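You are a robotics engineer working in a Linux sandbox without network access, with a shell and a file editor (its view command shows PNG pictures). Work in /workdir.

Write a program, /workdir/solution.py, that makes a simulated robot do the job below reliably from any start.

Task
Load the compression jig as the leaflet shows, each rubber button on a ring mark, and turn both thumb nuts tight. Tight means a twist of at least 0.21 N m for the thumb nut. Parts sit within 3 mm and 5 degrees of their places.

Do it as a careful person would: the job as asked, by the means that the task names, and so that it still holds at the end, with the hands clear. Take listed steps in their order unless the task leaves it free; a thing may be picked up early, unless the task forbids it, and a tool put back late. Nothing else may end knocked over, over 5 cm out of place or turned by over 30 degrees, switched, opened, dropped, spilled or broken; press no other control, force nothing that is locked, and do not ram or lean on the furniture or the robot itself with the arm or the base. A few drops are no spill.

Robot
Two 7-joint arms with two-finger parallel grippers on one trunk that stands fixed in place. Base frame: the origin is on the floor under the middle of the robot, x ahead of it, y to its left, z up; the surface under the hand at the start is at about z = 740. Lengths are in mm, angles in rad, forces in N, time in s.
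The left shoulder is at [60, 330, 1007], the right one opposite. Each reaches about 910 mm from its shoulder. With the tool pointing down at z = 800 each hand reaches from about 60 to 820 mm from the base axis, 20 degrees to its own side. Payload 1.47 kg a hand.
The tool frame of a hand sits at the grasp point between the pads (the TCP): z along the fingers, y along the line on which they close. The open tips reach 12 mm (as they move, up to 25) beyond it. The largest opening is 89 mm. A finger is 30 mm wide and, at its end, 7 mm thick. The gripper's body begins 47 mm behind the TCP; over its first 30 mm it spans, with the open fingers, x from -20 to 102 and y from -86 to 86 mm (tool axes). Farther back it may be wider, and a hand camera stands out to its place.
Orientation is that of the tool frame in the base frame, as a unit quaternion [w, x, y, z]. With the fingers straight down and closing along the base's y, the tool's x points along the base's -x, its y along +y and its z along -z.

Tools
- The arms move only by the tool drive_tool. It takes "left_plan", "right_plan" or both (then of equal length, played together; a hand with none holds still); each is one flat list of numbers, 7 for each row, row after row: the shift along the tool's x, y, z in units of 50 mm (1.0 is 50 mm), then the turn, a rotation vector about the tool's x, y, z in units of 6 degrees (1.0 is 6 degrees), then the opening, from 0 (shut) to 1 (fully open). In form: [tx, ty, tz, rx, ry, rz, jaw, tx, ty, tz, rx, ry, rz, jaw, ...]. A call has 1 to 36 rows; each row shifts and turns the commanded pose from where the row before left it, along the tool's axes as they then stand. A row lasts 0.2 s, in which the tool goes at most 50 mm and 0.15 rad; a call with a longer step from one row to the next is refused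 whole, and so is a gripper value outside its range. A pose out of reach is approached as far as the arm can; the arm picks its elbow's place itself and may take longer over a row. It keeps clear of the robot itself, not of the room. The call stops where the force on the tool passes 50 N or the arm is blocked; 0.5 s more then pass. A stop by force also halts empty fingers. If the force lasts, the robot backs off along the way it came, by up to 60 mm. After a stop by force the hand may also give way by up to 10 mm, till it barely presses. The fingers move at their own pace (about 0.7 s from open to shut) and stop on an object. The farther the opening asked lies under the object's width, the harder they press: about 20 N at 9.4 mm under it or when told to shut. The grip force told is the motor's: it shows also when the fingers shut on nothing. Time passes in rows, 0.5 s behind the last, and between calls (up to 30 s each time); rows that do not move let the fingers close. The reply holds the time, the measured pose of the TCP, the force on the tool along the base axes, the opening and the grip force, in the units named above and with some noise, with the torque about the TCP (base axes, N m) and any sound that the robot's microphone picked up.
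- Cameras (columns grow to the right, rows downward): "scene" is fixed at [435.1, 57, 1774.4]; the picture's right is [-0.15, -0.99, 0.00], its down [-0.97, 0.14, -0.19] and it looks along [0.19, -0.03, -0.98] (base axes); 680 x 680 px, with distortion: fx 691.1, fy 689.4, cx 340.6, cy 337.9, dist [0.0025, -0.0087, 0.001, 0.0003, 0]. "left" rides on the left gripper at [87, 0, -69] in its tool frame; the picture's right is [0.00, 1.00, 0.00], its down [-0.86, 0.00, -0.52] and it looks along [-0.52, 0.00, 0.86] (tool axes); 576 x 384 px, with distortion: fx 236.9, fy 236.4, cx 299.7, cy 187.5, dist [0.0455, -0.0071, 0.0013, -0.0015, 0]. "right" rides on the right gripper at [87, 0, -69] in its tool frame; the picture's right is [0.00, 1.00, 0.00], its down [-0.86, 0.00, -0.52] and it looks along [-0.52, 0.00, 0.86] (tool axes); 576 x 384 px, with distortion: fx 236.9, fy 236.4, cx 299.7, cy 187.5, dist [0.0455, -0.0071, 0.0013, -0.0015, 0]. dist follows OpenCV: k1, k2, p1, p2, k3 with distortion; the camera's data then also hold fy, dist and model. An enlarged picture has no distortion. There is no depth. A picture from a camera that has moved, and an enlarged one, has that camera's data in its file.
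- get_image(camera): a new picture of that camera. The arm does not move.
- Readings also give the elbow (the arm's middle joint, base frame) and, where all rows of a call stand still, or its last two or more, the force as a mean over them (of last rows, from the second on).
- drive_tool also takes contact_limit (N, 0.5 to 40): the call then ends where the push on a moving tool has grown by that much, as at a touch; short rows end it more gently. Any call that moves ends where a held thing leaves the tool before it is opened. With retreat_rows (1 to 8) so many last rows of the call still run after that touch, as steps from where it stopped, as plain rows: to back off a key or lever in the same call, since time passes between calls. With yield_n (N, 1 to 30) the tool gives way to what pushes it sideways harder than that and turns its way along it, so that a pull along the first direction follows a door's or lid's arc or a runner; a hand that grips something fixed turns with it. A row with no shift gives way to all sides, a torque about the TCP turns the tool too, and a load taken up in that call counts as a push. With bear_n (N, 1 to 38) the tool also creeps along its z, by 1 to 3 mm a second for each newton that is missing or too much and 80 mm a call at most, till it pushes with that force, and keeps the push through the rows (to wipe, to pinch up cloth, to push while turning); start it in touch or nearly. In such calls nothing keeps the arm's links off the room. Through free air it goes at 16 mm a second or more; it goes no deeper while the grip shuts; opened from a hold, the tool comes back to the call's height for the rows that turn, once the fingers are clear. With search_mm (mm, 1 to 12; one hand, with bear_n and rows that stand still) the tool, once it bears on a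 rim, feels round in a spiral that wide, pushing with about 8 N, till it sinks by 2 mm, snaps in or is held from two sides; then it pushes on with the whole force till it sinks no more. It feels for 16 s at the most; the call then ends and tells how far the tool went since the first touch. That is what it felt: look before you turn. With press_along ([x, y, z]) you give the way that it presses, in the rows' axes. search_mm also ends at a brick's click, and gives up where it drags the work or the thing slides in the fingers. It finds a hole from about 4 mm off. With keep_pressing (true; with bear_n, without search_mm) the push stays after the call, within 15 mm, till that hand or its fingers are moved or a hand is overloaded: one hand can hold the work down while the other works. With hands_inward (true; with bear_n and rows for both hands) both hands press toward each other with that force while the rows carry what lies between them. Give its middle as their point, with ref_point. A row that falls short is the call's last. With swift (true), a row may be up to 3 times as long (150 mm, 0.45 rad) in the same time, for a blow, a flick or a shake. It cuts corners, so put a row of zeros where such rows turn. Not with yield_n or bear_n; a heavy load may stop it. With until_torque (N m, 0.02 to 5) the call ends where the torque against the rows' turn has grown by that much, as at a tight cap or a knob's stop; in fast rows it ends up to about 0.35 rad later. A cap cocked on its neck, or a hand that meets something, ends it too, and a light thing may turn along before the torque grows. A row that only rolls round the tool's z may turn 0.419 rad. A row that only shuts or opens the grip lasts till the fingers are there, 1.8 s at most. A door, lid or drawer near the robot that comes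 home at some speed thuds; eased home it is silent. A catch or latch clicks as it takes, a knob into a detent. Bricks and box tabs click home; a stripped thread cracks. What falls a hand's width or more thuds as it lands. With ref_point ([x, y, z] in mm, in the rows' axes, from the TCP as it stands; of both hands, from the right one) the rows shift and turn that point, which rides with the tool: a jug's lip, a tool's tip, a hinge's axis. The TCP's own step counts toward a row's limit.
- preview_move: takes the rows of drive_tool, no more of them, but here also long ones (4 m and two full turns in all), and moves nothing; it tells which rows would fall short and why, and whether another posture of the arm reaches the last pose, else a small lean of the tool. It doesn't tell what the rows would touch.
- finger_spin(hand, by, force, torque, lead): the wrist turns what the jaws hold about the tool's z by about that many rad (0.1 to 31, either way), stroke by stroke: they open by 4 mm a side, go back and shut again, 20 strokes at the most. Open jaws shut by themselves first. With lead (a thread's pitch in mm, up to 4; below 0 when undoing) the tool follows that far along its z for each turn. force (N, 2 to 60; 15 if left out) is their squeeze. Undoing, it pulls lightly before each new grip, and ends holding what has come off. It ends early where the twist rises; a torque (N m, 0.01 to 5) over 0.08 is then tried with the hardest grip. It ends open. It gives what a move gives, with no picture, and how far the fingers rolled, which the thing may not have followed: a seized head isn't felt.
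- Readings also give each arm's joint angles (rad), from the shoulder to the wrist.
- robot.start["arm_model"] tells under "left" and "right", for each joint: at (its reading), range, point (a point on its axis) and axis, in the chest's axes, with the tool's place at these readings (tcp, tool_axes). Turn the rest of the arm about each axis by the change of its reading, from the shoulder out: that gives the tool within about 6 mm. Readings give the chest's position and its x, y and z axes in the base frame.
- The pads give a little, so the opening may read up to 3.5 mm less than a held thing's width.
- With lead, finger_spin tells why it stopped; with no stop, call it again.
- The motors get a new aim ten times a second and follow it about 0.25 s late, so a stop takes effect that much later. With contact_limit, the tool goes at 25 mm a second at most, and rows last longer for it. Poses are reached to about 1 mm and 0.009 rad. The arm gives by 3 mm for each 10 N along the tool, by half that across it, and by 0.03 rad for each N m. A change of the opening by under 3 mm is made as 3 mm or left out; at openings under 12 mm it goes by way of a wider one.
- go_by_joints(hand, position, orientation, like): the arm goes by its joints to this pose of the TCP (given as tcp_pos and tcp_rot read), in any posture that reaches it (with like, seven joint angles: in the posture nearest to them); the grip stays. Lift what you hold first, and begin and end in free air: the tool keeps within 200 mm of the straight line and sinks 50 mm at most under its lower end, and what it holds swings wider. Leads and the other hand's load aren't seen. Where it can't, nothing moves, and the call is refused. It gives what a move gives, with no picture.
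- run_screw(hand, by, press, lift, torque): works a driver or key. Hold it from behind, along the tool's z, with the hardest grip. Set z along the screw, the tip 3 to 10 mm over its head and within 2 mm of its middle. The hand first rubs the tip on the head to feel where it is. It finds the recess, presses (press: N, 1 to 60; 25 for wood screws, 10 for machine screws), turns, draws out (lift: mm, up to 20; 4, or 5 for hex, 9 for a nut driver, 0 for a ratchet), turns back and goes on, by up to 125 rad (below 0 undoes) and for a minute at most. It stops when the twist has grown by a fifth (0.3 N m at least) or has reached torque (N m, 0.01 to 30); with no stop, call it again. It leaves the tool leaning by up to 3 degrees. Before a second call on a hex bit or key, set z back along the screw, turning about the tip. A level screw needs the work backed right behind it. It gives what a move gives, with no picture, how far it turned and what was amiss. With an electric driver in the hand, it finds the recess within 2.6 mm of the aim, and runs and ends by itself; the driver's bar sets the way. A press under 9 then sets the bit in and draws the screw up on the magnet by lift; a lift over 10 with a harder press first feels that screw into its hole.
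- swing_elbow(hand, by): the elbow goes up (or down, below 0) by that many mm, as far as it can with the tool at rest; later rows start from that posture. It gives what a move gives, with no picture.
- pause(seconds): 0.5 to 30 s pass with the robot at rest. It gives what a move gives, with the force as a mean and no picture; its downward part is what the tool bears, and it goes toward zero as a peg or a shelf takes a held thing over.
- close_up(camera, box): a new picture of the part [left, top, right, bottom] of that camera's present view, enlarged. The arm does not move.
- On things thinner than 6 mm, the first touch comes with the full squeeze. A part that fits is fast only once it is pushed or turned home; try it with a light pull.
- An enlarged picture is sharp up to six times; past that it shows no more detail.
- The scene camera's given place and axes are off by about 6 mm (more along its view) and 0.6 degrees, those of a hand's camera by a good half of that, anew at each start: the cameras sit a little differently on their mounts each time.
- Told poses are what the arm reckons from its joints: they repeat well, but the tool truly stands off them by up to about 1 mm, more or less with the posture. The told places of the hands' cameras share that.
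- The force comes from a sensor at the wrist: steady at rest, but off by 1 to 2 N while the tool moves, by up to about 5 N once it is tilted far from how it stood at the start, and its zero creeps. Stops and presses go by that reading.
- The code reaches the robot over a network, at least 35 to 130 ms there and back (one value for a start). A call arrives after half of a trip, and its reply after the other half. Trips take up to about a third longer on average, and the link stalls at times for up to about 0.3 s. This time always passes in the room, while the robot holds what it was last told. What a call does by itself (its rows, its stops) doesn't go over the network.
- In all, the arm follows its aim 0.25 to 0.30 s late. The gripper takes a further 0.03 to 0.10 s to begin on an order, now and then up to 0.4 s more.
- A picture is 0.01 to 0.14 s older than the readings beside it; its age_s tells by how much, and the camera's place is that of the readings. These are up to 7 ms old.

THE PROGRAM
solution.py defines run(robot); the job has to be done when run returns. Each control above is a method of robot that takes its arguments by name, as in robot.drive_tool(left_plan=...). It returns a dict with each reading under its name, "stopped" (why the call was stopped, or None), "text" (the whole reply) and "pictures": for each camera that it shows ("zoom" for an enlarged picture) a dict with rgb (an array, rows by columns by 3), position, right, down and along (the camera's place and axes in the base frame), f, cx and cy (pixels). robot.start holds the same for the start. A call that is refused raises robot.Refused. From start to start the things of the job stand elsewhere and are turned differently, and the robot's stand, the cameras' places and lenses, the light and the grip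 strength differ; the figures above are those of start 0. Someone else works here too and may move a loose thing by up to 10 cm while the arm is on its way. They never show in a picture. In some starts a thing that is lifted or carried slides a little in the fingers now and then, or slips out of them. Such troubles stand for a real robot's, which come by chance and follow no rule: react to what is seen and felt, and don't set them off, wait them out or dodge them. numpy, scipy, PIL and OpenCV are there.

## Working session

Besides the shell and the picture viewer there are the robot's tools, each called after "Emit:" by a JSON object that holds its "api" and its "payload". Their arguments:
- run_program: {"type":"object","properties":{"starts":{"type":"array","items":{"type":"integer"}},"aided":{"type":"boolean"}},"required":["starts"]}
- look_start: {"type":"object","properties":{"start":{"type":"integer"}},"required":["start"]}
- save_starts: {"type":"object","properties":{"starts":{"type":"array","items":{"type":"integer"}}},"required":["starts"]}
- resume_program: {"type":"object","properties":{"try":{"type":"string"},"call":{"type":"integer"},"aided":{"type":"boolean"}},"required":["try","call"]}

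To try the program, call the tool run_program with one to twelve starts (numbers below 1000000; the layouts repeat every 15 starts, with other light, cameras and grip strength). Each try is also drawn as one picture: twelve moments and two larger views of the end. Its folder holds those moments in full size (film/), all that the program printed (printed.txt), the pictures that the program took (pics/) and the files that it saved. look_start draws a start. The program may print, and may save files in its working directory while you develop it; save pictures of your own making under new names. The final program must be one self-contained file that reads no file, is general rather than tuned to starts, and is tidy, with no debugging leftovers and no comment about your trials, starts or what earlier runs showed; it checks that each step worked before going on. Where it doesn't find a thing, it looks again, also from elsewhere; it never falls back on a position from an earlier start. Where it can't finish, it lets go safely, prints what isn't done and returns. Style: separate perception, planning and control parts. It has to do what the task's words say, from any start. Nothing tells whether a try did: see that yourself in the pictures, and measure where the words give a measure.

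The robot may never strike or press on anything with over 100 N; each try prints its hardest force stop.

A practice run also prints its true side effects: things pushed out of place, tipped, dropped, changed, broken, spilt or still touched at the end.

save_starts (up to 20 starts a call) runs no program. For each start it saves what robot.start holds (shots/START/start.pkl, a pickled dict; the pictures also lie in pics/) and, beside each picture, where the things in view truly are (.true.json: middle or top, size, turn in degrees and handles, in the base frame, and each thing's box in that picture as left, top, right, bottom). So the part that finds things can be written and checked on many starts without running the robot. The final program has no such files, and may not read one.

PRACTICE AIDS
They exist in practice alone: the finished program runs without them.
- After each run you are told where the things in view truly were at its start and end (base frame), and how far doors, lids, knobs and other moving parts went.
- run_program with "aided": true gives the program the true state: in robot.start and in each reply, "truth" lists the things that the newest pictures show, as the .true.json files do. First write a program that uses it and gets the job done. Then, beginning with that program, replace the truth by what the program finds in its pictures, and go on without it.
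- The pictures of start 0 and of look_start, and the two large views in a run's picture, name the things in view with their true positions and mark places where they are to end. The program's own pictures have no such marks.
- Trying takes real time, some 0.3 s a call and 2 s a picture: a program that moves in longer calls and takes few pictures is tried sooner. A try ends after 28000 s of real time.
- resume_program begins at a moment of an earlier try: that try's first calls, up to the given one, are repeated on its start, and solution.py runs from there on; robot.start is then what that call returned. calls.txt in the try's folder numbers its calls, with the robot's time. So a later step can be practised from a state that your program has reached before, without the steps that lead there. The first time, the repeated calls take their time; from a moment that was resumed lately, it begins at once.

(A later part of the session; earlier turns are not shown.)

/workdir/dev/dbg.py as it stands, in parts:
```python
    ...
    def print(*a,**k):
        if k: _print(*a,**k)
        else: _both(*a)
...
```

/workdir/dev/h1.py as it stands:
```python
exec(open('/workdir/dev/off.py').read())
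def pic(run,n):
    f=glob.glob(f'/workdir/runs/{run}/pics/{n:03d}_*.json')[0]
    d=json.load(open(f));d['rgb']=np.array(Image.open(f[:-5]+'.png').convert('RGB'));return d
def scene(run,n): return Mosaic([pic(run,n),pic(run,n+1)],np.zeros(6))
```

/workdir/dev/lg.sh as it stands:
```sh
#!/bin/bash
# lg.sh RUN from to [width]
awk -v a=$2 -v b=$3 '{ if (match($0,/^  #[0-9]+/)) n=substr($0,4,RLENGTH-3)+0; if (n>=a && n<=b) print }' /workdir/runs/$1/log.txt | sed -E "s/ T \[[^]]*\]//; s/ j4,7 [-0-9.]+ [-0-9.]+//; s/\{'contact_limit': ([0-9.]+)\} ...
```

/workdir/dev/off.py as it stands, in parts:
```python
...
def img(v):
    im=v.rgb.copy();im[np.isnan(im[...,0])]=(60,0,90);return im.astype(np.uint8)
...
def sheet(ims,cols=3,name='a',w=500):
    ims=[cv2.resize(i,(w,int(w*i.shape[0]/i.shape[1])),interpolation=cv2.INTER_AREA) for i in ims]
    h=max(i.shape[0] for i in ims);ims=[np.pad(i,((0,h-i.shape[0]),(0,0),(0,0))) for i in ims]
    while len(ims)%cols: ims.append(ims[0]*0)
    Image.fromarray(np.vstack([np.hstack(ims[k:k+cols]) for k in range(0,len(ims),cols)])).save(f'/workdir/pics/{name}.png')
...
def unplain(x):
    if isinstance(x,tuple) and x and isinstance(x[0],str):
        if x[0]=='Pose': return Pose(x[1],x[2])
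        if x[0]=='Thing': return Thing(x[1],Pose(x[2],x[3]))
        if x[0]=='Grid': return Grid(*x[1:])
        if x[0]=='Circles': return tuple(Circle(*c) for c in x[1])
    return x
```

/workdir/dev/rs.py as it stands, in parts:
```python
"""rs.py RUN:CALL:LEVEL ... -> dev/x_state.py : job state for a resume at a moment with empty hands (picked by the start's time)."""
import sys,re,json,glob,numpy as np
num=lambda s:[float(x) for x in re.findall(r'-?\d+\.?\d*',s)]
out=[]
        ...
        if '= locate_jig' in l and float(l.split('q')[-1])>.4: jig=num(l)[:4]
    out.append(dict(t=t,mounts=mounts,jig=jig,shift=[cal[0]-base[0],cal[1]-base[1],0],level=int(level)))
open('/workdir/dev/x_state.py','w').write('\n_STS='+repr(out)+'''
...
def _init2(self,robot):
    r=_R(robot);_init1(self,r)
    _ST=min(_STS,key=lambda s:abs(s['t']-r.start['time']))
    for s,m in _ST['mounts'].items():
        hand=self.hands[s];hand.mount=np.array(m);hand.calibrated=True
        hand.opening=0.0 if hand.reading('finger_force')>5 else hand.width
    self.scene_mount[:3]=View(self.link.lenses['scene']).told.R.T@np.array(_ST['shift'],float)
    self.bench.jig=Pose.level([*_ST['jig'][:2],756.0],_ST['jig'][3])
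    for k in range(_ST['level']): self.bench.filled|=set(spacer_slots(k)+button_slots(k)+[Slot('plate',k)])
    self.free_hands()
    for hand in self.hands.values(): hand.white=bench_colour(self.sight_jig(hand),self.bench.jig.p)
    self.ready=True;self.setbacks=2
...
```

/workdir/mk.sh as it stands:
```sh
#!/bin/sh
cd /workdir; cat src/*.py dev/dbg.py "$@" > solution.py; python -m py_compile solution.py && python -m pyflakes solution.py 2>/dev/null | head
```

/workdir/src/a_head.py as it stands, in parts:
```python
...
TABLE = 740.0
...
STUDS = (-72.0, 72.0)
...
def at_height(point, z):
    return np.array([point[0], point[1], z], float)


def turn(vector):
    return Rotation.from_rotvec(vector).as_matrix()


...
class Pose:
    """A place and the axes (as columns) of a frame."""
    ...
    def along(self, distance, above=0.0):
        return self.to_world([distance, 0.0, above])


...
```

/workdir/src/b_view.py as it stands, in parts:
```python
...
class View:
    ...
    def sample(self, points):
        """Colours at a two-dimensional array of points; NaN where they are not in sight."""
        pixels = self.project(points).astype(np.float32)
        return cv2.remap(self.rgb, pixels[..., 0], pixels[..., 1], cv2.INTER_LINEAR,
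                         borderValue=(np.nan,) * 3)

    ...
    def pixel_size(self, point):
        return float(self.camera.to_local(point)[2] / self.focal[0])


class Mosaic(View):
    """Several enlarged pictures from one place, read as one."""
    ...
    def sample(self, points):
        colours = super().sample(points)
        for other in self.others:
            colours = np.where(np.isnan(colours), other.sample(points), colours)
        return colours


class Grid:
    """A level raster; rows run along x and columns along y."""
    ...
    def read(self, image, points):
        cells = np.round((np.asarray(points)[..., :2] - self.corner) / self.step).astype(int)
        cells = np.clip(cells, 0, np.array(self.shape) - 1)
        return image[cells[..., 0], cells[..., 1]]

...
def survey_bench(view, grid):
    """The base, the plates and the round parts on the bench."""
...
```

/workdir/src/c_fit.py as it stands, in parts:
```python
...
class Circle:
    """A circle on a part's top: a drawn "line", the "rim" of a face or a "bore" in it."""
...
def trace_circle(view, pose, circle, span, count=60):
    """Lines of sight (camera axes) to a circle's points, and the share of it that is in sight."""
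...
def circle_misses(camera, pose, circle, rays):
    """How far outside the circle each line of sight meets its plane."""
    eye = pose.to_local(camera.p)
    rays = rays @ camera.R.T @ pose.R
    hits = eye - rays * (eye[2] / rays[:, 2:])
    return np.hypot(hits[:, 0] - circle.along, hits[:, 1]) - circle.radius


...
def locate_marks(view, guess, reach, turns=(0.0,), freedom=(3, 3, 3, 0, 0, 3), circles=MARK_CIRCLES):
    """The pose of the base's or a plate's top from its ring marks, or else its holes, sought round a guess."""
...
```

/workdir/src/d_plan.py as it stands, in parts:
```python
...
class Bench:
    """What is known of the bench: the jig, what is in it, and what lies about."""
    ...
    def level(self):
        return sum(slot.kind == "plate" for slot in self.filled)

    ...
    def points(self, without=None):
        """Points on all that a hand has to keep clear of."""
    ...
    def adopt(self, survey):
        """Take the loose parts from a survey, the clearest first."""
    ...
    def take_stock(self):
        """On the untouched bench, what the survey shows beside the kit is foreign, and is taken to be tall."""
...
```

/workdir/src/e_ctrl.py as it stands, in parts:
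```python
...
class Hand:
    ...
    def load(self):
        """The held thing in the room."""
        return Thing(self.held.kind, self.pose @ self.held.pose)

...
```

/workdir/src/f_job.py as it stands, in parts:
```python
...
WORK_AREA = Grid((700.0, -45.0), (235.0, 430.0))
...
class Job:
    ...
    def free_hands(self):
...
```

```bash
cd /workdir; python - <<'E'
s=open('dev/rs.py').read()
s=s.replace("import sys,re,json,glob,numpy as np\n","import sys,re,json,glob,zlib,base64,pickle,numpy as np\nexec(open('/workdir/dev/h1.py').read())\n")
s=s.replace("    out.append(dict(t=t,","""    ks=sorted(int(f.split('/')[-1][:-10]) for f in glob.glob(d+'/pics/*_zoom.json'))
    k=ks[0];v0=scene(run,k);mt=np.zeros(6);mt[:3]=v0.told.R.T@np.array([cal[0]-base[0],cal[1]-base[1],0])
    b=Bench();b.jig=Pose.level([*cal[:2],756.],cal[3]);b.adopt(survey_bench(Mosaic([pic(run,k),pic(run,k+1)],mt),WORK_AREA));b.take_stock()
    blob=base64.b64encode(zlib.compress(pickle.dumps((b.ground,b.foreign)))).decode()
    out.append(dict(t=t,blob=blob,""")
s=s.replace("    self.free_hands()\n","    import zlib,base64\n    self.bench.ground,self.bench.foreign=_pk.loads(zlib.decompress(base64.b64decode(_ST['blob'])))\n    self.free_hands()\n")
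open('dev/rs.py','w').write(s)
E
dev/lg.sh 035_start4043 494 508 150 | head -30; python dev/rs.py 035_start4043:503:2 035_start4043:618:2 035_start4044:330:2 035_start4045:560:2; ./mk.sh dev/x_state.py; cut -c1-110 runs/035_start4044/printed.txt | head -24;  cut -c1-110 runs/035_start4045/printed.txt | head -30
```

```text
 #494 l n6 [693.6 179.6 774.4] F [0.4, 0.1, -0.1] w 55.9 0.0 cl4.0 
 #495 l n1 [693.6 179.6 774.5] F [0.5, 0.1, -0.1] w 46.1 27.8 
 #496 l n4 [693.2 179.3 798.2] F [-0.3, -0.1, -8.1] w 46.1 27.6 
 #497 l n12 [684. 18.8 910.7] F [0.2, 1.2, -0.7] w 0.0 22.3 STOP10 the held thing left the t
!! Setback: the plate part has left the left hand
 #498 l n1 [683.3 17.9 910.8] F [-0.3, 0.2, -0.5] w 20.1 0.1 
 #499 l n18 [329. 429.3 929.9] F [0.0, 0.0, -0.4] w 20.1 0.2 
 #500 l n18 [673.9 3.5 880.9] F [-0.2, 0.4, -0.2] w 88.7 0.1 
 #501 swing l n0 [673.6 3.6 880.4] F [-0.1, 0.2, -0.2] w 88.7 0.1 {'hand': 'left', 'by': 200.0} {'left hand out of reach, approached as far as the a':
 #502 look l f445
 = jig [720.09 -1.49 756. ] 89.9 [-0.91 -0.11 0. ] [0. 0. -0.04] q0.70
 = marks [721.08 -3.81 811.31] [-2.32 -1. -6.19] [0. 0. -1.41] q0.18
 = spacer_score q0.58
 = spacer_score q0.57
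 = find_round_parts gre(721,-4)0.94 gre(721,34)0.94 gre(720,-41)0.92 spa(720,-74)0.55
 = find_hints nut(687,109)0.00 spa(672,43)0.00 spa(699,103)0.00
 = find_hints spa(661,134)0.00 spa(705,-98)0.00 spa(719,95)0.00
 = resting spacer [712.21 -97.11 749.4 ] tilt 0 yaw 0 q0.33
 = resting spacer [713.02 94.07 749.4 ] tilt 0 yaw 0 q0.34
 = round_part green [721.39 -3.57 809.5 ] [-0.1 0.02 0. ] q0.85
 = round_part green [721.43 34.37 809.5 ] [-0.06 0.16 0. ] q0.86
 = round_part green [720.27 -41.24 809.5 ] [0.18 0.14 0. ] q0.86
 #503 l n18 [328.1 427.8 929.6] F [-0.3, 0.0, -0.3] w 88.7 0.0 
 = survey_bench nut(518,-83)0.98 nut(582,-114)0.97 bas(468,-111)0.20 spa(920,-178)0.00 bla(473,189)0.00 bla(812,369)0.00
 = plan_aside r green(721,-3)>(625,-19) l16 h80/30 d0 r7.8/20.0
 #506 r n19 [721.3 -5.6 884.8] F [-0.7, -0.8, -0.5] w 39.3 0.0 
 #507 swing r n0 [721.1 -5.8 884.5] F [-0.7, -1.2, -0.8] w 39.3 0.1 {'hand': 'right', 'by': 200.0} {'right hand out of reach, approached as far as the
 #508 look r f237
 = upright gre(722,-4)0.79 | gre(721,33)0.93 gre(720,-42)0.89
#133 DROP plate [719. 209. 786.] 
#133 Setback: the plate part has left the left hand
#176 DROP spacer [674. -48. 854.] 
#176 Setback: the spacer part has left the right hand
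#194 DROP spacer [679. -74. 856.] spacer  [657, -14, 751] t90 | spacer  [660, 3, 751] t90
#194 Setback: the spacer part has left the right hand
#229 DROP spacer [633.  48. 809.] spacer  [657, -14, 751] t90 | spacer  [660, 3, 751] t90
#229 Setback: the spacer part has left the left hand
#310 DROP plate [657. 112. 813.] spacer  [657, -14, 751] t90 | spacer  [660, 3, 751] t90
#310 Setback: the plate part has left the left hand
#345 Setback: the spacer part is no longer where it was
#358 Setback: the spacer part is no longer where it was
#371 Setback: the spacer part is no longer where it was
#404 Setback: the spacer part is no longer where it was
#417 Setback: the spacer part is no longer where it was
#454 Setback: the spacer part is no longer where it was
#500 Setback: the spacer part lay awkwardly and has been moved
#537 Setback: the spacer part is no longer where it was
#550 Setback: the spacer part is no longer where it was
#587 Setback: the spacer part is no longer where it was
#588 Not done: the nuts are not tight; parts not in the jig: 3 green, 2 spacer, 2 nut, 1 plate
real 835 s, cpu 97 s
#36 DROP spacer [733. -72. 853.] 
#36 Setback: the spacer part has left the left hand
#52 Setback: the spacer part has left the right hand
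#65 Setback: a finger met something beside the spacer part
#82 DROP spacer [732. -97. 853.] 
#82 Setback: the spacer part has left the right hand
#119 DROP spacer [752.  49. 851.] spacer  [715, -63, 751] t90
#119 Setback: the spacer part has left the right hand
#139 Setback: the spacer part has left the right hand
#161 DROP spacer [745.  40. 790.] 
#161 Setback: the spacer part has left the right hand
#184 DROP spacer [704.  20. 836.] spacer  [715, -63, 751] t90
#184 Setback: the spacer part has left the right hand
#207 DROP spacer [675.   6. 804.] spacer  [536, -119, 751] t90 | spacer  [715, -63, 751] t90
#207 Setback: the spacer part has left the right hand
#225 DROP spacer [694.  55. 834.] spacer  [536, -119, 751] t90
#225 Setback: the spacer part has left the right hand
#264 Setback: the spacer part lay awkwardly and has been moved
#285 Setback: the spacer part lay awkwardly and has been moved
#300 Setback: the spacer part is no longer where it was
#312 Setback: the spacer part is no longer where it was
#360 DROP black [ 763. -312.  777.] spacer  [536, -119, 751] t90
#360 Setback: the black part has left the right hand
#395 DROP black [720.  39. 826.] spacer  [536, -119, 751] t90
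#395 Setback: the black part has left the right hand
#563 Setback: the spacer part is no longer where it was
#573 Setback: the spacer part is no longer where it was
#586 Setback: the spacer part is no longer where it was
#596 Setback: the spacer part is no longer where it was
#606 Setback: the spacer part is no longer where it was
```

Emit:
{"api": "resume_program", "payload": {"try": "035_start4043", "call": 503, "aided": true}}

```text
start 4043: the program ran to its end; ended at 1599 s after 218 calls; force stops 0; side effects: none; picture: runs/036_start4043/film.png
truly, at the start (base frame, mm): jig base middle [758.0, -15.0, 785.0], turned -90.0 degrees; rubber button middle [575.0, -173.0, 746.0], turned -92.0 degrees; rubber button middle [705.0, -248.0, 746.0], turned -91.0 degrees; rubber button middle [741.0, -340.0, 746.0], turned -63.0 degrees; spacer ring middle [688.0, 24.0, 745.0], turned -97.0 degrees; spacer ring middle [646.0, 73.0, 745.0], turned -85.0 degrees; steel plate middle [623.0, 195.0, 758.0], turned -78.0 degrees; rubber button middle [596.0, -239.0, 746.0], turned -96.0 degrees; rubber button middle [681.0, -300.0, 746.0], turned -108.0 degrees; rubber button middle [738.0, -186.0, 746.0], turned -87.0 degrees; spacer ring middle [540.0, 77.0, 745.0], turned -119.0 degrees; spacer ring middle [593.0, 13.0, 745.0], turned -127.0 degrees; steel plate middle [701.0, 211.0, 758.0], turned -78.0 degrees; rubber button middle [596.0, -314.0, 746.0], turned -92.0 degrees; rubber button middle [805.0, -237.0, 746.0], turned -82.0 degrees; rubber button middle [755.0, -252.0, 746.0], turned -100.0 degrees
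truly, at the end (base frame, mm): jig base middle [720.0, -2.0, 785.0], turned -90.0 degrees; steel plate middle [721.0, -2.0, 792.0], turned -90.0 degrees; spacer ring middle [721.0, -74.0, 781.0], turned -130.0 degrees; steel plate middle [721.0, -2.0, 813.0], turned 90.0 degrees; spacer ring middle [720.0, -74.0, 801.0], turned -88.0 degrees; steel plate middle [721.0, -2.0, 772.0], turned -90.0 degrees; thumb nut middle [720.0, -74.0, 825.0], turned -93.0 degrees; thumb nut middle [720.0, 70.0, 825.0], turned 114.0 degrees; locking pin middle [600.0, -460.0, 748.0], turned -90.0 degrees; locking pin middle [600.0, -515.0, 748.0], turned -90.0 degrees; loading beam middle [588.0, -720.0, 755.0], turned -90.0 degrees
#19 Setback: a plate stood on its edge and has been tipped over
real 792 s, cpu 18 s
```

```bash
cd /workdir; ls runs | tail -3; dev/lg.sh 036_start4043 8 60 150 | head -70
```

```text
035_start4044
035_start4045
036_start4043
 #8 r n18 [331.1 -430.6 931. ] F [-0.6, -0.2, -0.6] w 88.7 0.0 
 #9 l n18 [677.8 4.8 880.1] F [-0.2, 0.5, -0.5] w 88.7 0.0 
 #10 swing l n0 [677.5 4.5 880.6] F [-0.2, 0.4, -0.4] w 88.7 0.1 {'hand': 'left', 'by': 200.0} 
 #11 look l f442
 = jig [719.57 -2.69 756. ] 89.8 [2.59 1.22 0. ] [0. 0. 0.05] q0.67
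 = spacer_score q0.63
 = spacer_score q0.59
 = find_round_parts gre(721,-5)0.95 gre(721,33)0.94 gre(720,-42)0.92 spa(720,-75)0.58
 = find_hints nut(696,107)0.00 spa(671,43)0.00 spa(746,12)0.00
 = find_hints gre(701,-55)0.00 gre(703,-2)0.00 gre(703,47)0.00 spa(656,61)0.00 spa(725,-98)0.00 spa(727,90)0.00
 = round_part green [720.6 -4.7 809.5] [-0.37 0.09 0. ] q0.89
 = round_part green [720.94 32.89 809.5 ] [-0.03 -0.12 0. ] q0.86
 = round_part green [719.78 -42.26 809.5 ] [0.21 -0.37 0. ] q0.87
 #12 l n18 [329.6 429.5 929.1] F [-0.2, 0.4, -0.7] w 88.7 0.0 
 = survey_bench nut(582,-115)0.98 nut(519,-84)0.98 gre(748,34)0.85 | 13 hints spa(930,-416)0.00 spa(928,-365)0.00 spa(637,60)0.00
 = plan_topple right (array([573.11, 30.47, 803.72]), 12, 0.0) (array([566.35, 62.77, 803.72]), 12, 0.0)
 #15 r n18 [573.3 30.5 832.9] F [-0.5, -0.2, -0.3] w 0.0 22.9 
 #16 swing r n0 [573.2 30.5 832.7] F [-0.7, -0.3, -0.6] w 0.0 22.4 {'hand': 'right', 'by': 200.0} 
 #17 r n8 [573.2 30.1 803.9] F [-0.6, -0.4, -0.7] w 0.0 23.0 cl4.0 
 #18 r n12 [566.3 62.6 803.4] F [-0.6, -0.2, -0.5] w 0.0 22.9 cl6.0 
 #19 r n4 [566. 62.8 834.2] F [-0.2, -0.3, -0.8] w 0.0 23.0 
!! Setback: a plate stood on its edge and has been tipped over
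 #20 r n1 [566.1 62.8 834.2] F [-0.2, -0.4, -0.5] w 20.1 0.0 
 #21 r n19 [327.4 -429.5 927.9] F [-0.4, -0.3, -0.3] w 20.1 0.1 
 #22 r n18 [672.9 -7.9 880.6] F [-0.7, -0.4, -0.7] w 88.7 0.1 
 #23 swing r n0 [672.8 -8.1 880.7] F [-0.7, -0.4, -0.5] w 88.7 0.1 {'hand': 'right', 'by': 200.0} 
 #24 look r f435
 = jig [720.75 -5.16 756. ] 89.7 [-2.47 -1.19 0. ] [0. 0. -0.09] q0.70
 = spacer_score q0.57
 = spacer_score q0.62
 = find_round_parts gre(722,-7)0.95 gre(722,31)0.95 gre(721,-44)0.91
 = find_hints 
 = find_hints bla(708,-98)0.00 bla(729,-101)0.00 gre(704,-59)0.00 gre(706,46)0.00 spa(708,-99)0.00 spa(729,-101)0.00 spa(650,129)0.00 spa(728,88)0.00
 = round_part green [722.41 -6.86 809.5 ] [0.26 0.4 0. ] q0.87
 = round_part green [722.21 30.82 809.5 ] [0.06 -0.42 0. ] q0.86
 = round_part green [720.91 -44.73 809.5 ] [0.16 -0.37 0. ] q0.85
 #25 r n18 [329.8 -429.7 930.4] F [-0.3, -0.4, -0.4] w 88.7 0.1 
 = survey_bench nut(582,-115)0.98 nut(518,-83)0.97 gre(748,34)0.86 pla(563,82)0.58 | 10 hints spa(930,-409)0.00 spa(474,282)0.00 bla(473,189)0.00
 #28 l n19 [676.3 -9.6 881.6] F [0.0, 0.1, -0.3] w 88.7 0.0 
 #29 swing l n0 [676.2 -9.5 881.2] F [0.0, 0.1, -0.3] w 88.7 0.1 {'hand': 'left', 'by': 200.0} 
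 #30 look l f447
 = jig [719.82 -2.74 756. ] 89.8 [2.42 0.95 0. ] [0. 0. 0.1] q0.67
 = marks [720.44 -4.53 816.27] [-1.79 -0.63 -1.23] [0. 0. -0.01] q0.17
 = spacer_score q0.58
 = spacer_score q0.55
 = find_round_parts gre(721,-5)0.95 gre(721,33)0.94 gre(720,-42)0.93
 = find_hints 
 = find_hints gre(702,-56)0.00 gre(703,-6)0.00 gre(704,47)0.00 spa(726,-99)0.00 spa(648,69)0.00 spa(696,3)0.00 spa(705,-94)0.00 spa(727,92)0.00
 = round_part green [721.15 -4.52 809.5 ] [-0.06 0.32 0. ] q0.88
 = round_part green [721.33 33.03 809.5 ] [0.11 0.07 0. ] q0.86
 = round_part green [720.07 -42.14 809.5 ] [0.26 -0.2 0. ] q0.85
 = plan_aside l green(721,33)>(625,13) l16 h-90/-30 d0 r9.9/20.0
 #31 l n16 [722.2 34.3 884.7] F [-0.1, 0.0, -0.5] w 39.3 0.1 
 #32 swing l n0 [722.3 34.4 885.1] F [-0.2, 0.1, -0.6] w 39.3 0.0 {'hand': 'left', 'by': 200.0} 
 #33 look l f237
 = upright gre(721,34)0.82 | gre(721,-3)0.93
 #34 l n5 [720.4 35.9 843.8] F [-0.1, 0.3, -0.6] w 39.3 0.1 
 #35 l n7 [721.2 36. 825.8] F [-0.3, -0.2, -0.6] w 39.3 0.1 cl4.0 
 #36 l n1 [721.2 36. 826. ] F [-0.5, -0.2, -0.3] w 27.5 28.2 
 #37 l n4 [721.1 35.9 850.4] F [-0.2, -0.3, -0.8] w 27.5 27.6 
 #38 l n11 [623.3 13.6 784.7] F [-0.3, 0.1, -0.5] w 27.5 27.8 
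 #39 swing l n0 [623.5 13.5 785. ] F [-0.2, 0.0, -0.4] w 27.5 27.8 {'hand': 'left', 'by': 200.0} 
 #40 l n8 [623.4 13.8 769.5] F [-0.1, -0.2, -0.6] w 27.5 28.3 cl3.0 
 #41 l n1 [623.4 13.8 769.4] F [-0.1, -0.2, -0.6] w 38.4 0.2 
 #42 l n4 [622.8 13.9 795.4] F [-0.1, 0.0, -0.6] w 38.4 0.0 
 = plan_filling l green(625,13)>(719,35) l12 h-30/-80 d0 r20.0/8.5
 #43 l n3 [624.4 13.3 827.3] F [-0.1, 0.1, -0.4] w 38.4 0.1 
 #44 swing l n0 [624.4 13.5 827. ] F [-0.1, 0.0, -0.3] w 38.4 0.1 {'hand': 'left', 'by': 200.0} 
 #45 look l f237
 = upright gre(624,12)0.89 | 
```

View /workdir/runs/036_start4043/film.png

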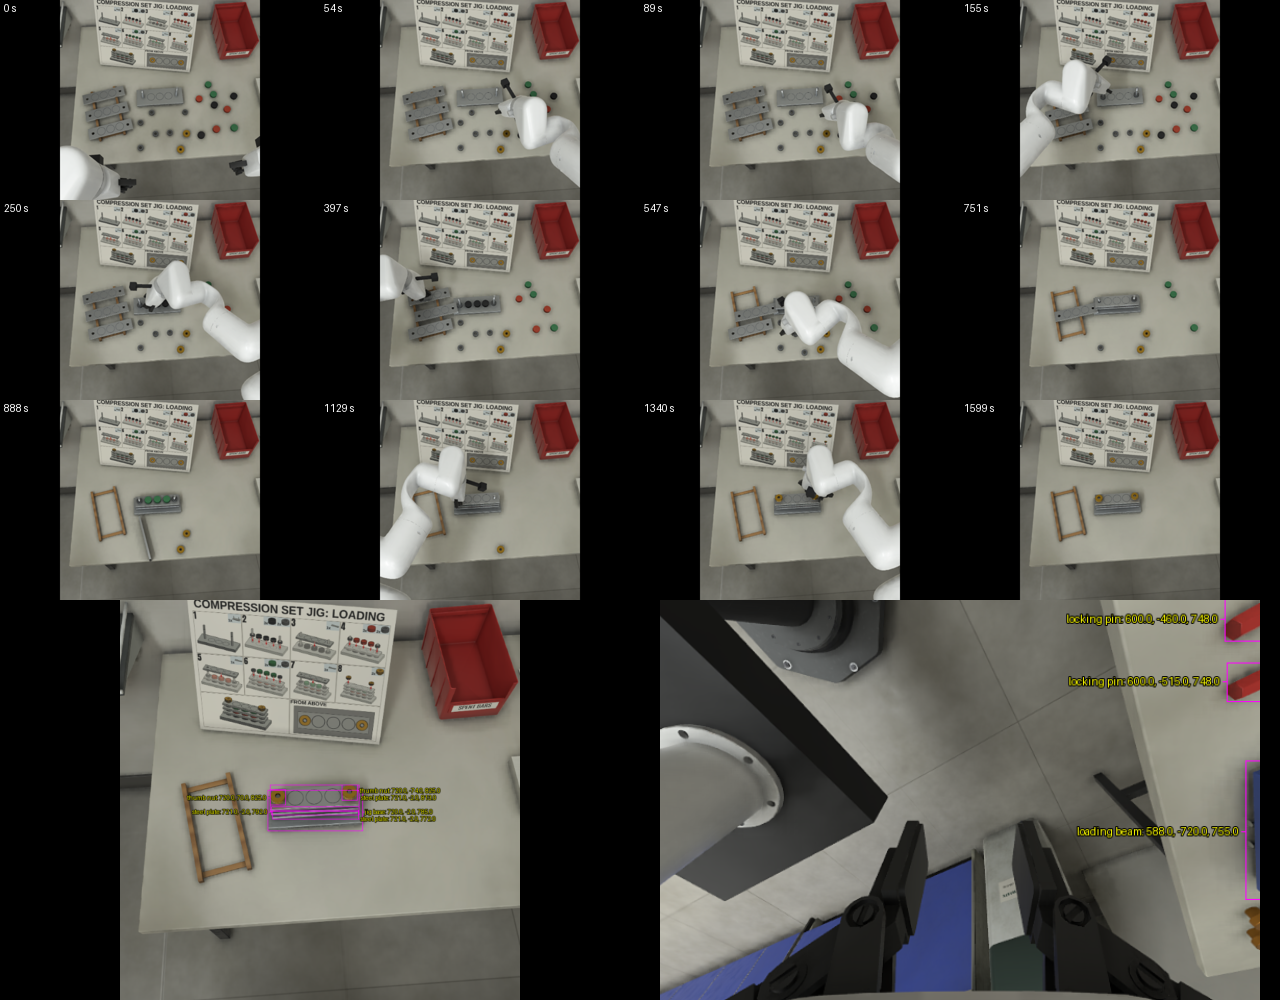

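Emit:
{"api": "resume_program", "payload": {"try": "035_start4043", "call": 618, "aided": true}}

```text
start 4043: the program ran to its end; ended at 1421 s after 150 calls; force stops 0; side effects: none; picture: runs/037_start4043/film.png
truly, at the start (base frame, mm): jig base middle [758.0, -15.0, 785.0], turned -90.0 degrees; rubber button middle [575.0, -173.0, 746.0], turned -92.0 degrees; rubber button middle [705.0, -248.0, 746.0], turned -91.0 degrees; rubber button middle [741.0, -340.0, 746.0], turned -63.0 degrees; spacer ring middle [688.0, 24.0, 745.0], turned -97.0 degrees; spacer ring middle [646.0, 73.0, 745.0], turned -85.0 degrees; steel plate middle [623.0, 195.0, 758.0], turned -78.0 degrees; rubber button middle [596.0, -239.0, 746.0], turned -96.0 degrees; rubber button middle [681.0, -300.0, 746.0], turned -108.0 degrees; rubber button middle [738.0, -186.0, 746.0], turned -87.0 degrees; spacer ring middle [540.0, 77.0, 745.0], turned -119.0 degrees; spacer ring middle [593.0, 13.0, 745.0], turned -127.0 degrees; steel plate middle [701.0, 211.0, 758.0], turned -78.0 degrees; rubber button middle [596.0, -314.0, 746.0], turned -92.0 degrees; rubber button middle [805.0, -237.0, 746.0], turned -82.0 degrees; rubber button middle [755.0, -252.0, 746.0], turned -100.0 degrees
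truly, at the end (base frame, mm): jig base middle [720.0, -2.0, 785.0], turned -90.0 degrees; spacer ring middle [720.0, 71.0, 761.0], turned -100.0 degrees; spacer ring middle [722.0, 70.0, 781.0], turned -58.0 degrees; steel plate middle [721.0, -2.0, 793.0], turned -90.0 degrees; spacer ring middle [722.0, 70.0, 801.0], turned -110.0 degrees; steel plate middle [578.0, 30.0, 744.0], turned 11.0 degrees; rubber button middle [721.0, -2.0, 803.0], turned 59.0 degrees; rubber button middle [721.0, -42.0, 803.0], turned -23.0 degrees; rubber button middle [722.0, 37.0, 803.0], turned -142.0 degrees; spacer ring middle [721.0, -74.0, 801.0], turned -88.0 degrees; steel plate middle [721.0, -2.0, 772.0], turned -90.0 degrees; thumb nut middle [520.0, -82.0, 748.0], turned -95.0 degrees; thumb nut middle [583.0, -113.0, 748.0], turned -83.0 degrees; locking pin middle [600.0, -460.0, 748.0], turned -90.0 degrees; locking pin middle [600.0, -515.0, 748.0], turned -90.0 degrees; loading beam middle [588.0, -720.0, 755.0], turned -90.0 degrees
#22 Setback: the plate is no longer where it was
#34 Setback: a plate stood on its edge and has been tipped over
#47 Setback: a plate stood on its edge and has been tipped over
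#60 Setback: a plate stood on its edge and has been tipped over
#73 Setback: a plate stood on its edge and has been tipped over
#92 Setback: a plate stood on its edge and has been tipped over
#105 Setback: a plate stood on its edge and has been tipped over
#118 Setback: a plate stood on its edge and has been tipped over
#131 Setback: a plate stood on its edge and has been tipped over
#144 Setback: a plate stood on its edge and has been tipped over
#146 Not done: the nuts are not tight; parts not in the jig: 2 nut, 1 plate
real 225 s, cpu 41 s
```

```bash
cd /workdir; dev/lg.sh 037_start4043 12 34 170 | head -40; cat > dev/t12.py <<'E'
exec(open('/workdir/dev/h1.py').read())
L=load('037_start4043')
v=L[22] if 22 in L else L[21]
print(v.args)
sheet([img(v)],1,w=900)
E
python dev/t12.py
```

```text
 #12 look l f444
 = jig [719.66 -2.33 756. ] 89.8 [2.54 1.18 0. ] [0. 0. 0.06] q0.69
 = spacer_score q0.61
 = spacer_score q0.55
 = find_round_parts gre(721,-2)0.95 gre(720,-42)0.93 gre(722,35)0.91 spa(720,-74)0.55
 = find_hints nut(695,108)0.00
 = find_hints gre(702,-54)0.00 gre(704,6)0.00 gre(704,50)0.00 spa(727,-97)0.00 spa(702,23)0.00 spa(729,93)0.00
 = round_part green [720.86 -2.32 809.5 ] [-0.2 0.01 0. ] q0.87
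 = round_part green [719.96 -42.12 809.5 ] [-0.4 0.11 0. ] q0.87
 = round_part green [721.72 36.05 809.5 ] [-0.04 0.58 0. ] q0.84
 #13 l n18 [331.3 431.5 930.3] F [-0.1, -0.2, -0.2] w 88.7 0.1 
 = survey_bench nut(582,-115)0.98 nut(519,-83)0.98 gre(749,37)0.86 pla(573,29)0.35 bas(468,-54)0.21 bas(468,-322)0.20 | 11 hints spa(930,-417)0.00 spa(928,-363)0.00 bla(4
 #16 l n18 [674.3 4.2 881.2] F [-0.2, 0.3, -0.2] w 88.7 0.0 
 #17 swing l n0 [674.2 4.6 881.2] F [-0.3, 0.4, -0.3] w 88.7 0.1 {'hand': 'left', 'by': 200.0} 
 #18 look l f443
 = jig [719.72 -2.3 756. ] 89.9 [0.03 -0.06 0. ] [0. 0. 0.07] q0.68
 = marks [721.68 -1.64 811.7 ] [0.66 -1.96 -5.8 ] [0. 0. 0.42] q0.26
 = spacer_score q0.59
 = spacer_score q0.58
 = find_round_parts gre(721,-2)0.96 gre(720,-42)0.93 gre(722,36)0.89 spa(720,-74)0.56
 = find_hints nut(699,109)0.00
 = find_hints gre(702,-55)0.00 gre(703,3)0.00 gre(704,50)0.00 spa(726,-98)0.00 spa(667,23)0.00 spa(728,93)0.00
 = round_part green [720.87 -2.25 809.5 ] [-0.25 0.05 0. ] q0.86
 = round_part green [720.07 -42.08 809.5 ] [-0.34 0.12 0. ] q0.86
 = round_part green [721.83 36.03 809.5 ] [0.01 0.53 0. ] q0.83
 = plan_filling r plate(573,28)>(719,-2) l20 h10/89 d0 r20.0/20.0
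 #19 l n18 [328.1 429.2 928.8] F [-0.4, 0.1, -0.4] w 88.7 0.1 
 #20 r n18 [566.3 27.5 832.5] F [-0.6, -0.6, -0.6] w 55.9 0.0 
 #21 swing r n0 [566.2 27.3 832.5] F [-0.5, -0.6, -0.7] w 55.9 0.0 {'hand': 'right', 'by': 200.0} 
 #22 look r f237
 = plate None
!! Setback: the plate is no longer where it was
 #23 r n18 [327.1 -428.7 930. ] F [-0.1, -0.5, -0.7] w 55.9 0.1 
 #24 r n18 [673.7 -7.4 881.8] F [-0.6, -0.6, -0.8] w 88.7 0.0 
 #25 swing r n0 [673.7 -7.4 881.8] F [-0.5, -0.6, -0.8] w 88.7 0.1 {'hand': 'right', 'by': 200.0} 
 #26 look r f438
 = jig [720.82 -4.97 756. ] 89.7 [-2.67 -1.1 0. ] [0. 0. -0.18] q0.69
 = marks [720.29 -5.86 818.89] [-0.9 0.52 1.39] [0. 0. 0.02] q0.17
 = spacer_score q0.55
 = spacer_score q0.61
[('locate_plate', [('Pose', array([573.14,  28.95, 762.  ]), array([[ 0.98, -0.18,  0.  ],
       [ 0.18,  0.98,  0.  ],
       [ 0.  ,  0.  ,  1.  ]]))])]
```

View /workdir/pics/a.png

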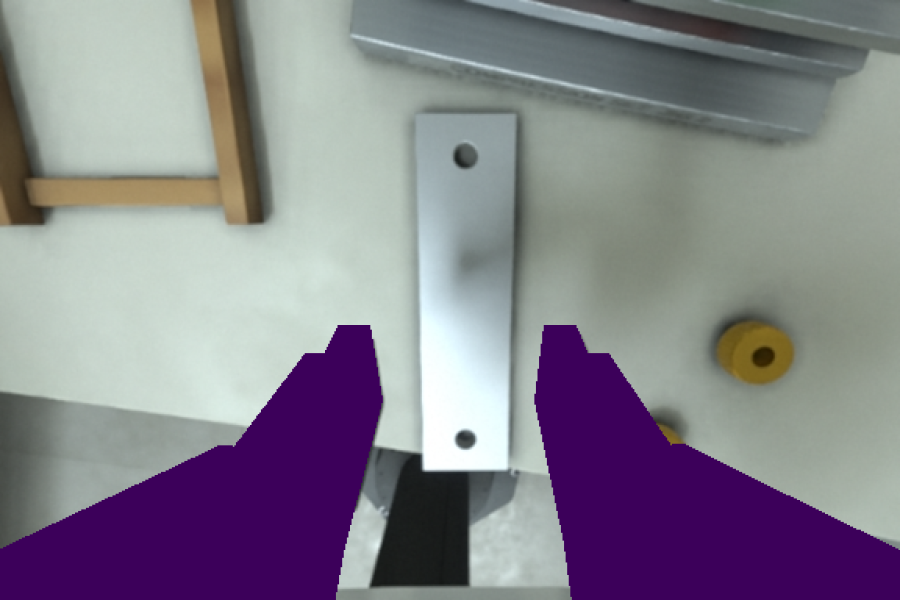

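```bash
cd /workdir; cat > dev/t12.py <<'E'
exec(open('/workdir/dev/h1.py').read())
L=load('037_start4043')
v=L[22];guess=unplain(v.args[0][1][0])
ways = ((guess.p[2] - TABLE, 0), (22, 0), (8, 0), (15, 5), (15, -5), (30, 0), (26, 4), (26, -4), (20, 9), (20, -9))
ims=[]
for height,pitch in ways:
    level = Pose.level(at_height(guess.p, TABLE + height), guess.yaw)
    pose = level @ Pose(np.zeros(3), turn([0, np.radians(pitch), 0]))
    p,s=locate_marks(v, pose, 18, (-4, -2, 0, 2, 4), (3, 3, 2, 1, 2, 3), HOLE_CIRCLES)
    print(height,pitch,p.p,p.yaw,p.tilt,s)
    if height==8:
        for c in HOLE_CIRCLES:
            r,_=trace_circle(v,p,c,1.2);m=circle_misses(v.camera,p,c,r);print(len(r),m.round(1))
        print(v.pixel_size(p.p))
E
python dev/t12.py
```

```text
22.0 0 [588.12  29.03 762.34] 9.743615609022479 0.7959117221756824 0.3333333333333333
22 0 [588.12  29.03 762.34] 9.743615609022479 0.7959117221756824 0.3333333333333333
8 0 [579.04  27.4  746.22] 10.235412178926753 0.565303657451531 0.44166666666666665
37 [-1.3 -1.2 -1.1 -0.9 -0.9 -0.7 -0.7 -0.5 -0.3 -0.3 -0.2 -0.1  0.   0.   0.1  0.1  0.1  0.1  0.1  0.1  0.1  0.1  0.  -0.  -0.1 -0.1 -0.2 -0.3 -0.4 -0.5 -0.6 -0.7 -0.8 -0.9 -1.1 -1.2 -1.4]
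41 [-1.  -0.9 -0.7 -0.7 -0.6 -0.6 -0.6 -0.6 -0.5 -0.5 -0.4 -0.3 -0.2 -0.1 -0.  -0.   0.   0.   0.1  0.1  0.1  0.1  0.  -0.  -0.1 -0.1 -0.1 -0.1 -0.  -0.1 -0.1 -0.2 -0.3 -0.4 -0.5 -0.5 -0.6 -0.7 -0.8
 -0.9 -1. ]
0.7804256681745682
15 5 [579.15  29.18 754.37] 9.50278543485372 9.307789785831165 0.4166666666666667
15 -5 [577.45  27.19 754.66] 10.312983596837718 6.8885598807249675 0.44166666666666665
30 0 [573.78  23.11 771.55] 13.98831000857917 0.35254205598059185 0.4666666666666667
26 4 [576.33  23.22 764.67] 14.168625965127312 4.1501363736665375 0.3416666666666667
26 -4 [585.74  28.41 765.92] 9.661124523628239 5.76200993693472 0.35
20 9 [581.18  23.62 761.45] 13.367082936262111 12.810381097541416 0.475
20 -9 [576.46  27.55 758.32] 10.842303021462847 10.120257278406237 0.4666666666666667
```

```bash
cd /workdir; cat > dev/t12.py <<'E'
exec(open('/workdir/dev/h1.py').read())
L=load('037_start4043')
v=L[22];guess=unplain(v.args[0][1][0])
pose = Pose.level(at_height(guess.p, TABLE + 8), guess.yaw)
p,s=locate_marks(v, pose, 18, (-4, -2, 0, 2, 4), (3, 3, 2, 1, 2, 3), HOLE_CIRCLES)
ims=[]
for c in HOLE_CIRCLES:
    g=Grid(p.along(c.along),14,0.06)
    im=np.nan_to_num(v.sample(g.points(p.p[2]))).astype(np.uint8).copy()
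    n=im.shape[0]//2
    cv2.circle(im,(n,n),int(6/0.06),(255,0,0),1)
    ims.append(im[::-1,::-1].copy())
sheet(ims,2,w=450)
E
python dev/t12.py
```

```text
(no output)
```

View /workdir/pics/a.png

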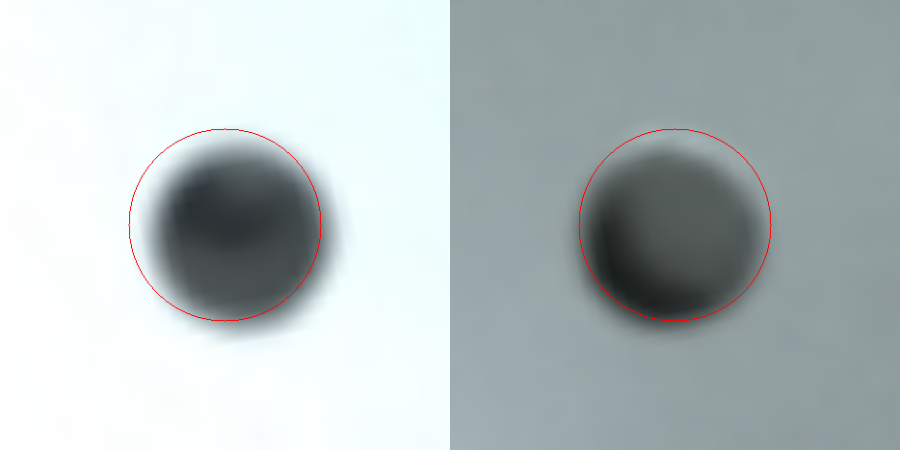

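```bash
cd /workdir; cat > dev/t12.py <<'E'
exec(open('/workdir/dev/h1.py').read())
L=load('037_start4043')
v=L[22];guess=unplain(v.args[0][1][0])
for r in (5.1,5.3,5.4,5.5,5.7):
  C=tuple(Circle(stud, r, "bore") for stud in STUDS)
  out=[]
  for height,pitch in ((22,0),(8,0),(15,5),(30,0)):
    level = Pose.level(at_height(guess.p, TABLE + height), guess.yaw)
    pose = level @ Pose(np.zeros(3), turn([0, np.radians(pitch), 0]))
    p,s=locate_marks(v, pose, 18, (-4, -2, 0, 2, 4), (3, 3, 2, 1, 2, 3), C)
    out.append('%s %.1f %.1f q%.2f'%(p.p.round(1),p.yaw,p.tilt,s))
  print(r,' | '.join(out))
E
python dev/t12.py; dev/lg.sh 037_start4043 26 47 170 | grep -E "survey|topple|#2[89]|#3[0-4]" | head
```

```text
5.1 [588.4  23.4 765.6] 6.1 3.3 q0.53 | [577.9  26.9 747.5] 10.7 1.2 q1.00 | [577.4  26.7 756.5] 10.9 3.3 q0.57 | [577.2  22.5 766.6] 14.0 4.5 q0.66
5.3 [589.2  23.6 764.3] 5.9 1.6 q0.39 | [577.9  26.9 747.4] 10.7 1.2 q1.00 | [578.5  25.4 755.3] 12.0 5.1 q0.56 | [575.5  23.1 770.2] 13.8 3.3 q0.47
5.4 [589.4  23.7 763.9] 5.8 1.2 q0.36 | [578.1  27.  746.9] 10.7 0.7 q1.00 | [578.9  26.3 755.5] 11.4 6.8 q0.55 | [574.9  22.4 768.8] 14.3 0.2 q0.38
5.5 [587.5  28.  764.2] 10.9 2.4 q0.38 | [578.4  27.1 745.9] 10.6 0.4 q0.85 | [578.8  28.7 754.6] 9.4 7.4 q0.58 | [574.8  22.5 768.8] 14.3 0.1 q0.35
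5.7 [587.5  28.8 763.5] 10.0 2.2 q0.38 | [579.2  27.3 744.3] 10.5 2.2 q0.71 | [579.8  28.7 754.8] 9.5 9.9 q0.62 | [574.4  23.2 771.1] 13.9 1.5 q0.48
 = survey_bench nut(582,-115)0.98 nut(519,-84)0.98 gre(749,37)0.85 pla(573,29)0.34 bas(468,-220)0.21 | 11 hints spa(930,-416)0.00 spa(928,-364)0.00 spa(474,282)0.00
 = plan_topple right (array([566.7 , 27.81, 803.72]), 11, 0.0) (array([572.78, -4.62, 803.72]), 11, 0.0)
 #30 r n18 [567.5 27.1 833.2] F [-0.5, -0.5, -0.5] w 0.0 22.5 
 #31 swing r n0 [567.3 27.1 833. ] F [-0.6, -0.5, -0.7] w 0.0 22.1 {'hand': 'right', 'by': 200.0} 
 #32 r n8 [567.5 28.3 803.1] F [-0.3, -0.2, -0.5] w 0.0 22.4 cl4.0 
 #33 r n12 [572.5 -5.2 803.7] F [-0.7, -0.3, -0.7] w 0.0 22.5 cl6.0 
 #34 r n4 [572. -5.1 833.7] F [-0.4, -0.4, -0.8] w 0.0 22.6 
 = survey_bench nut(582,-115)0.98 nut(519,-84)0.98 gre(749,37)0.85 pla(573,29)0.34 | 13 hints spa(930,-410)0.00 spa(928,-365)0.00 spa(469,-173)0.00
 = plan_topple right (array([569.01, 28.32, 803.72]), 11, 0.0) (array([575.18, -4.1 , 803.72]), 11, 0.0)
```

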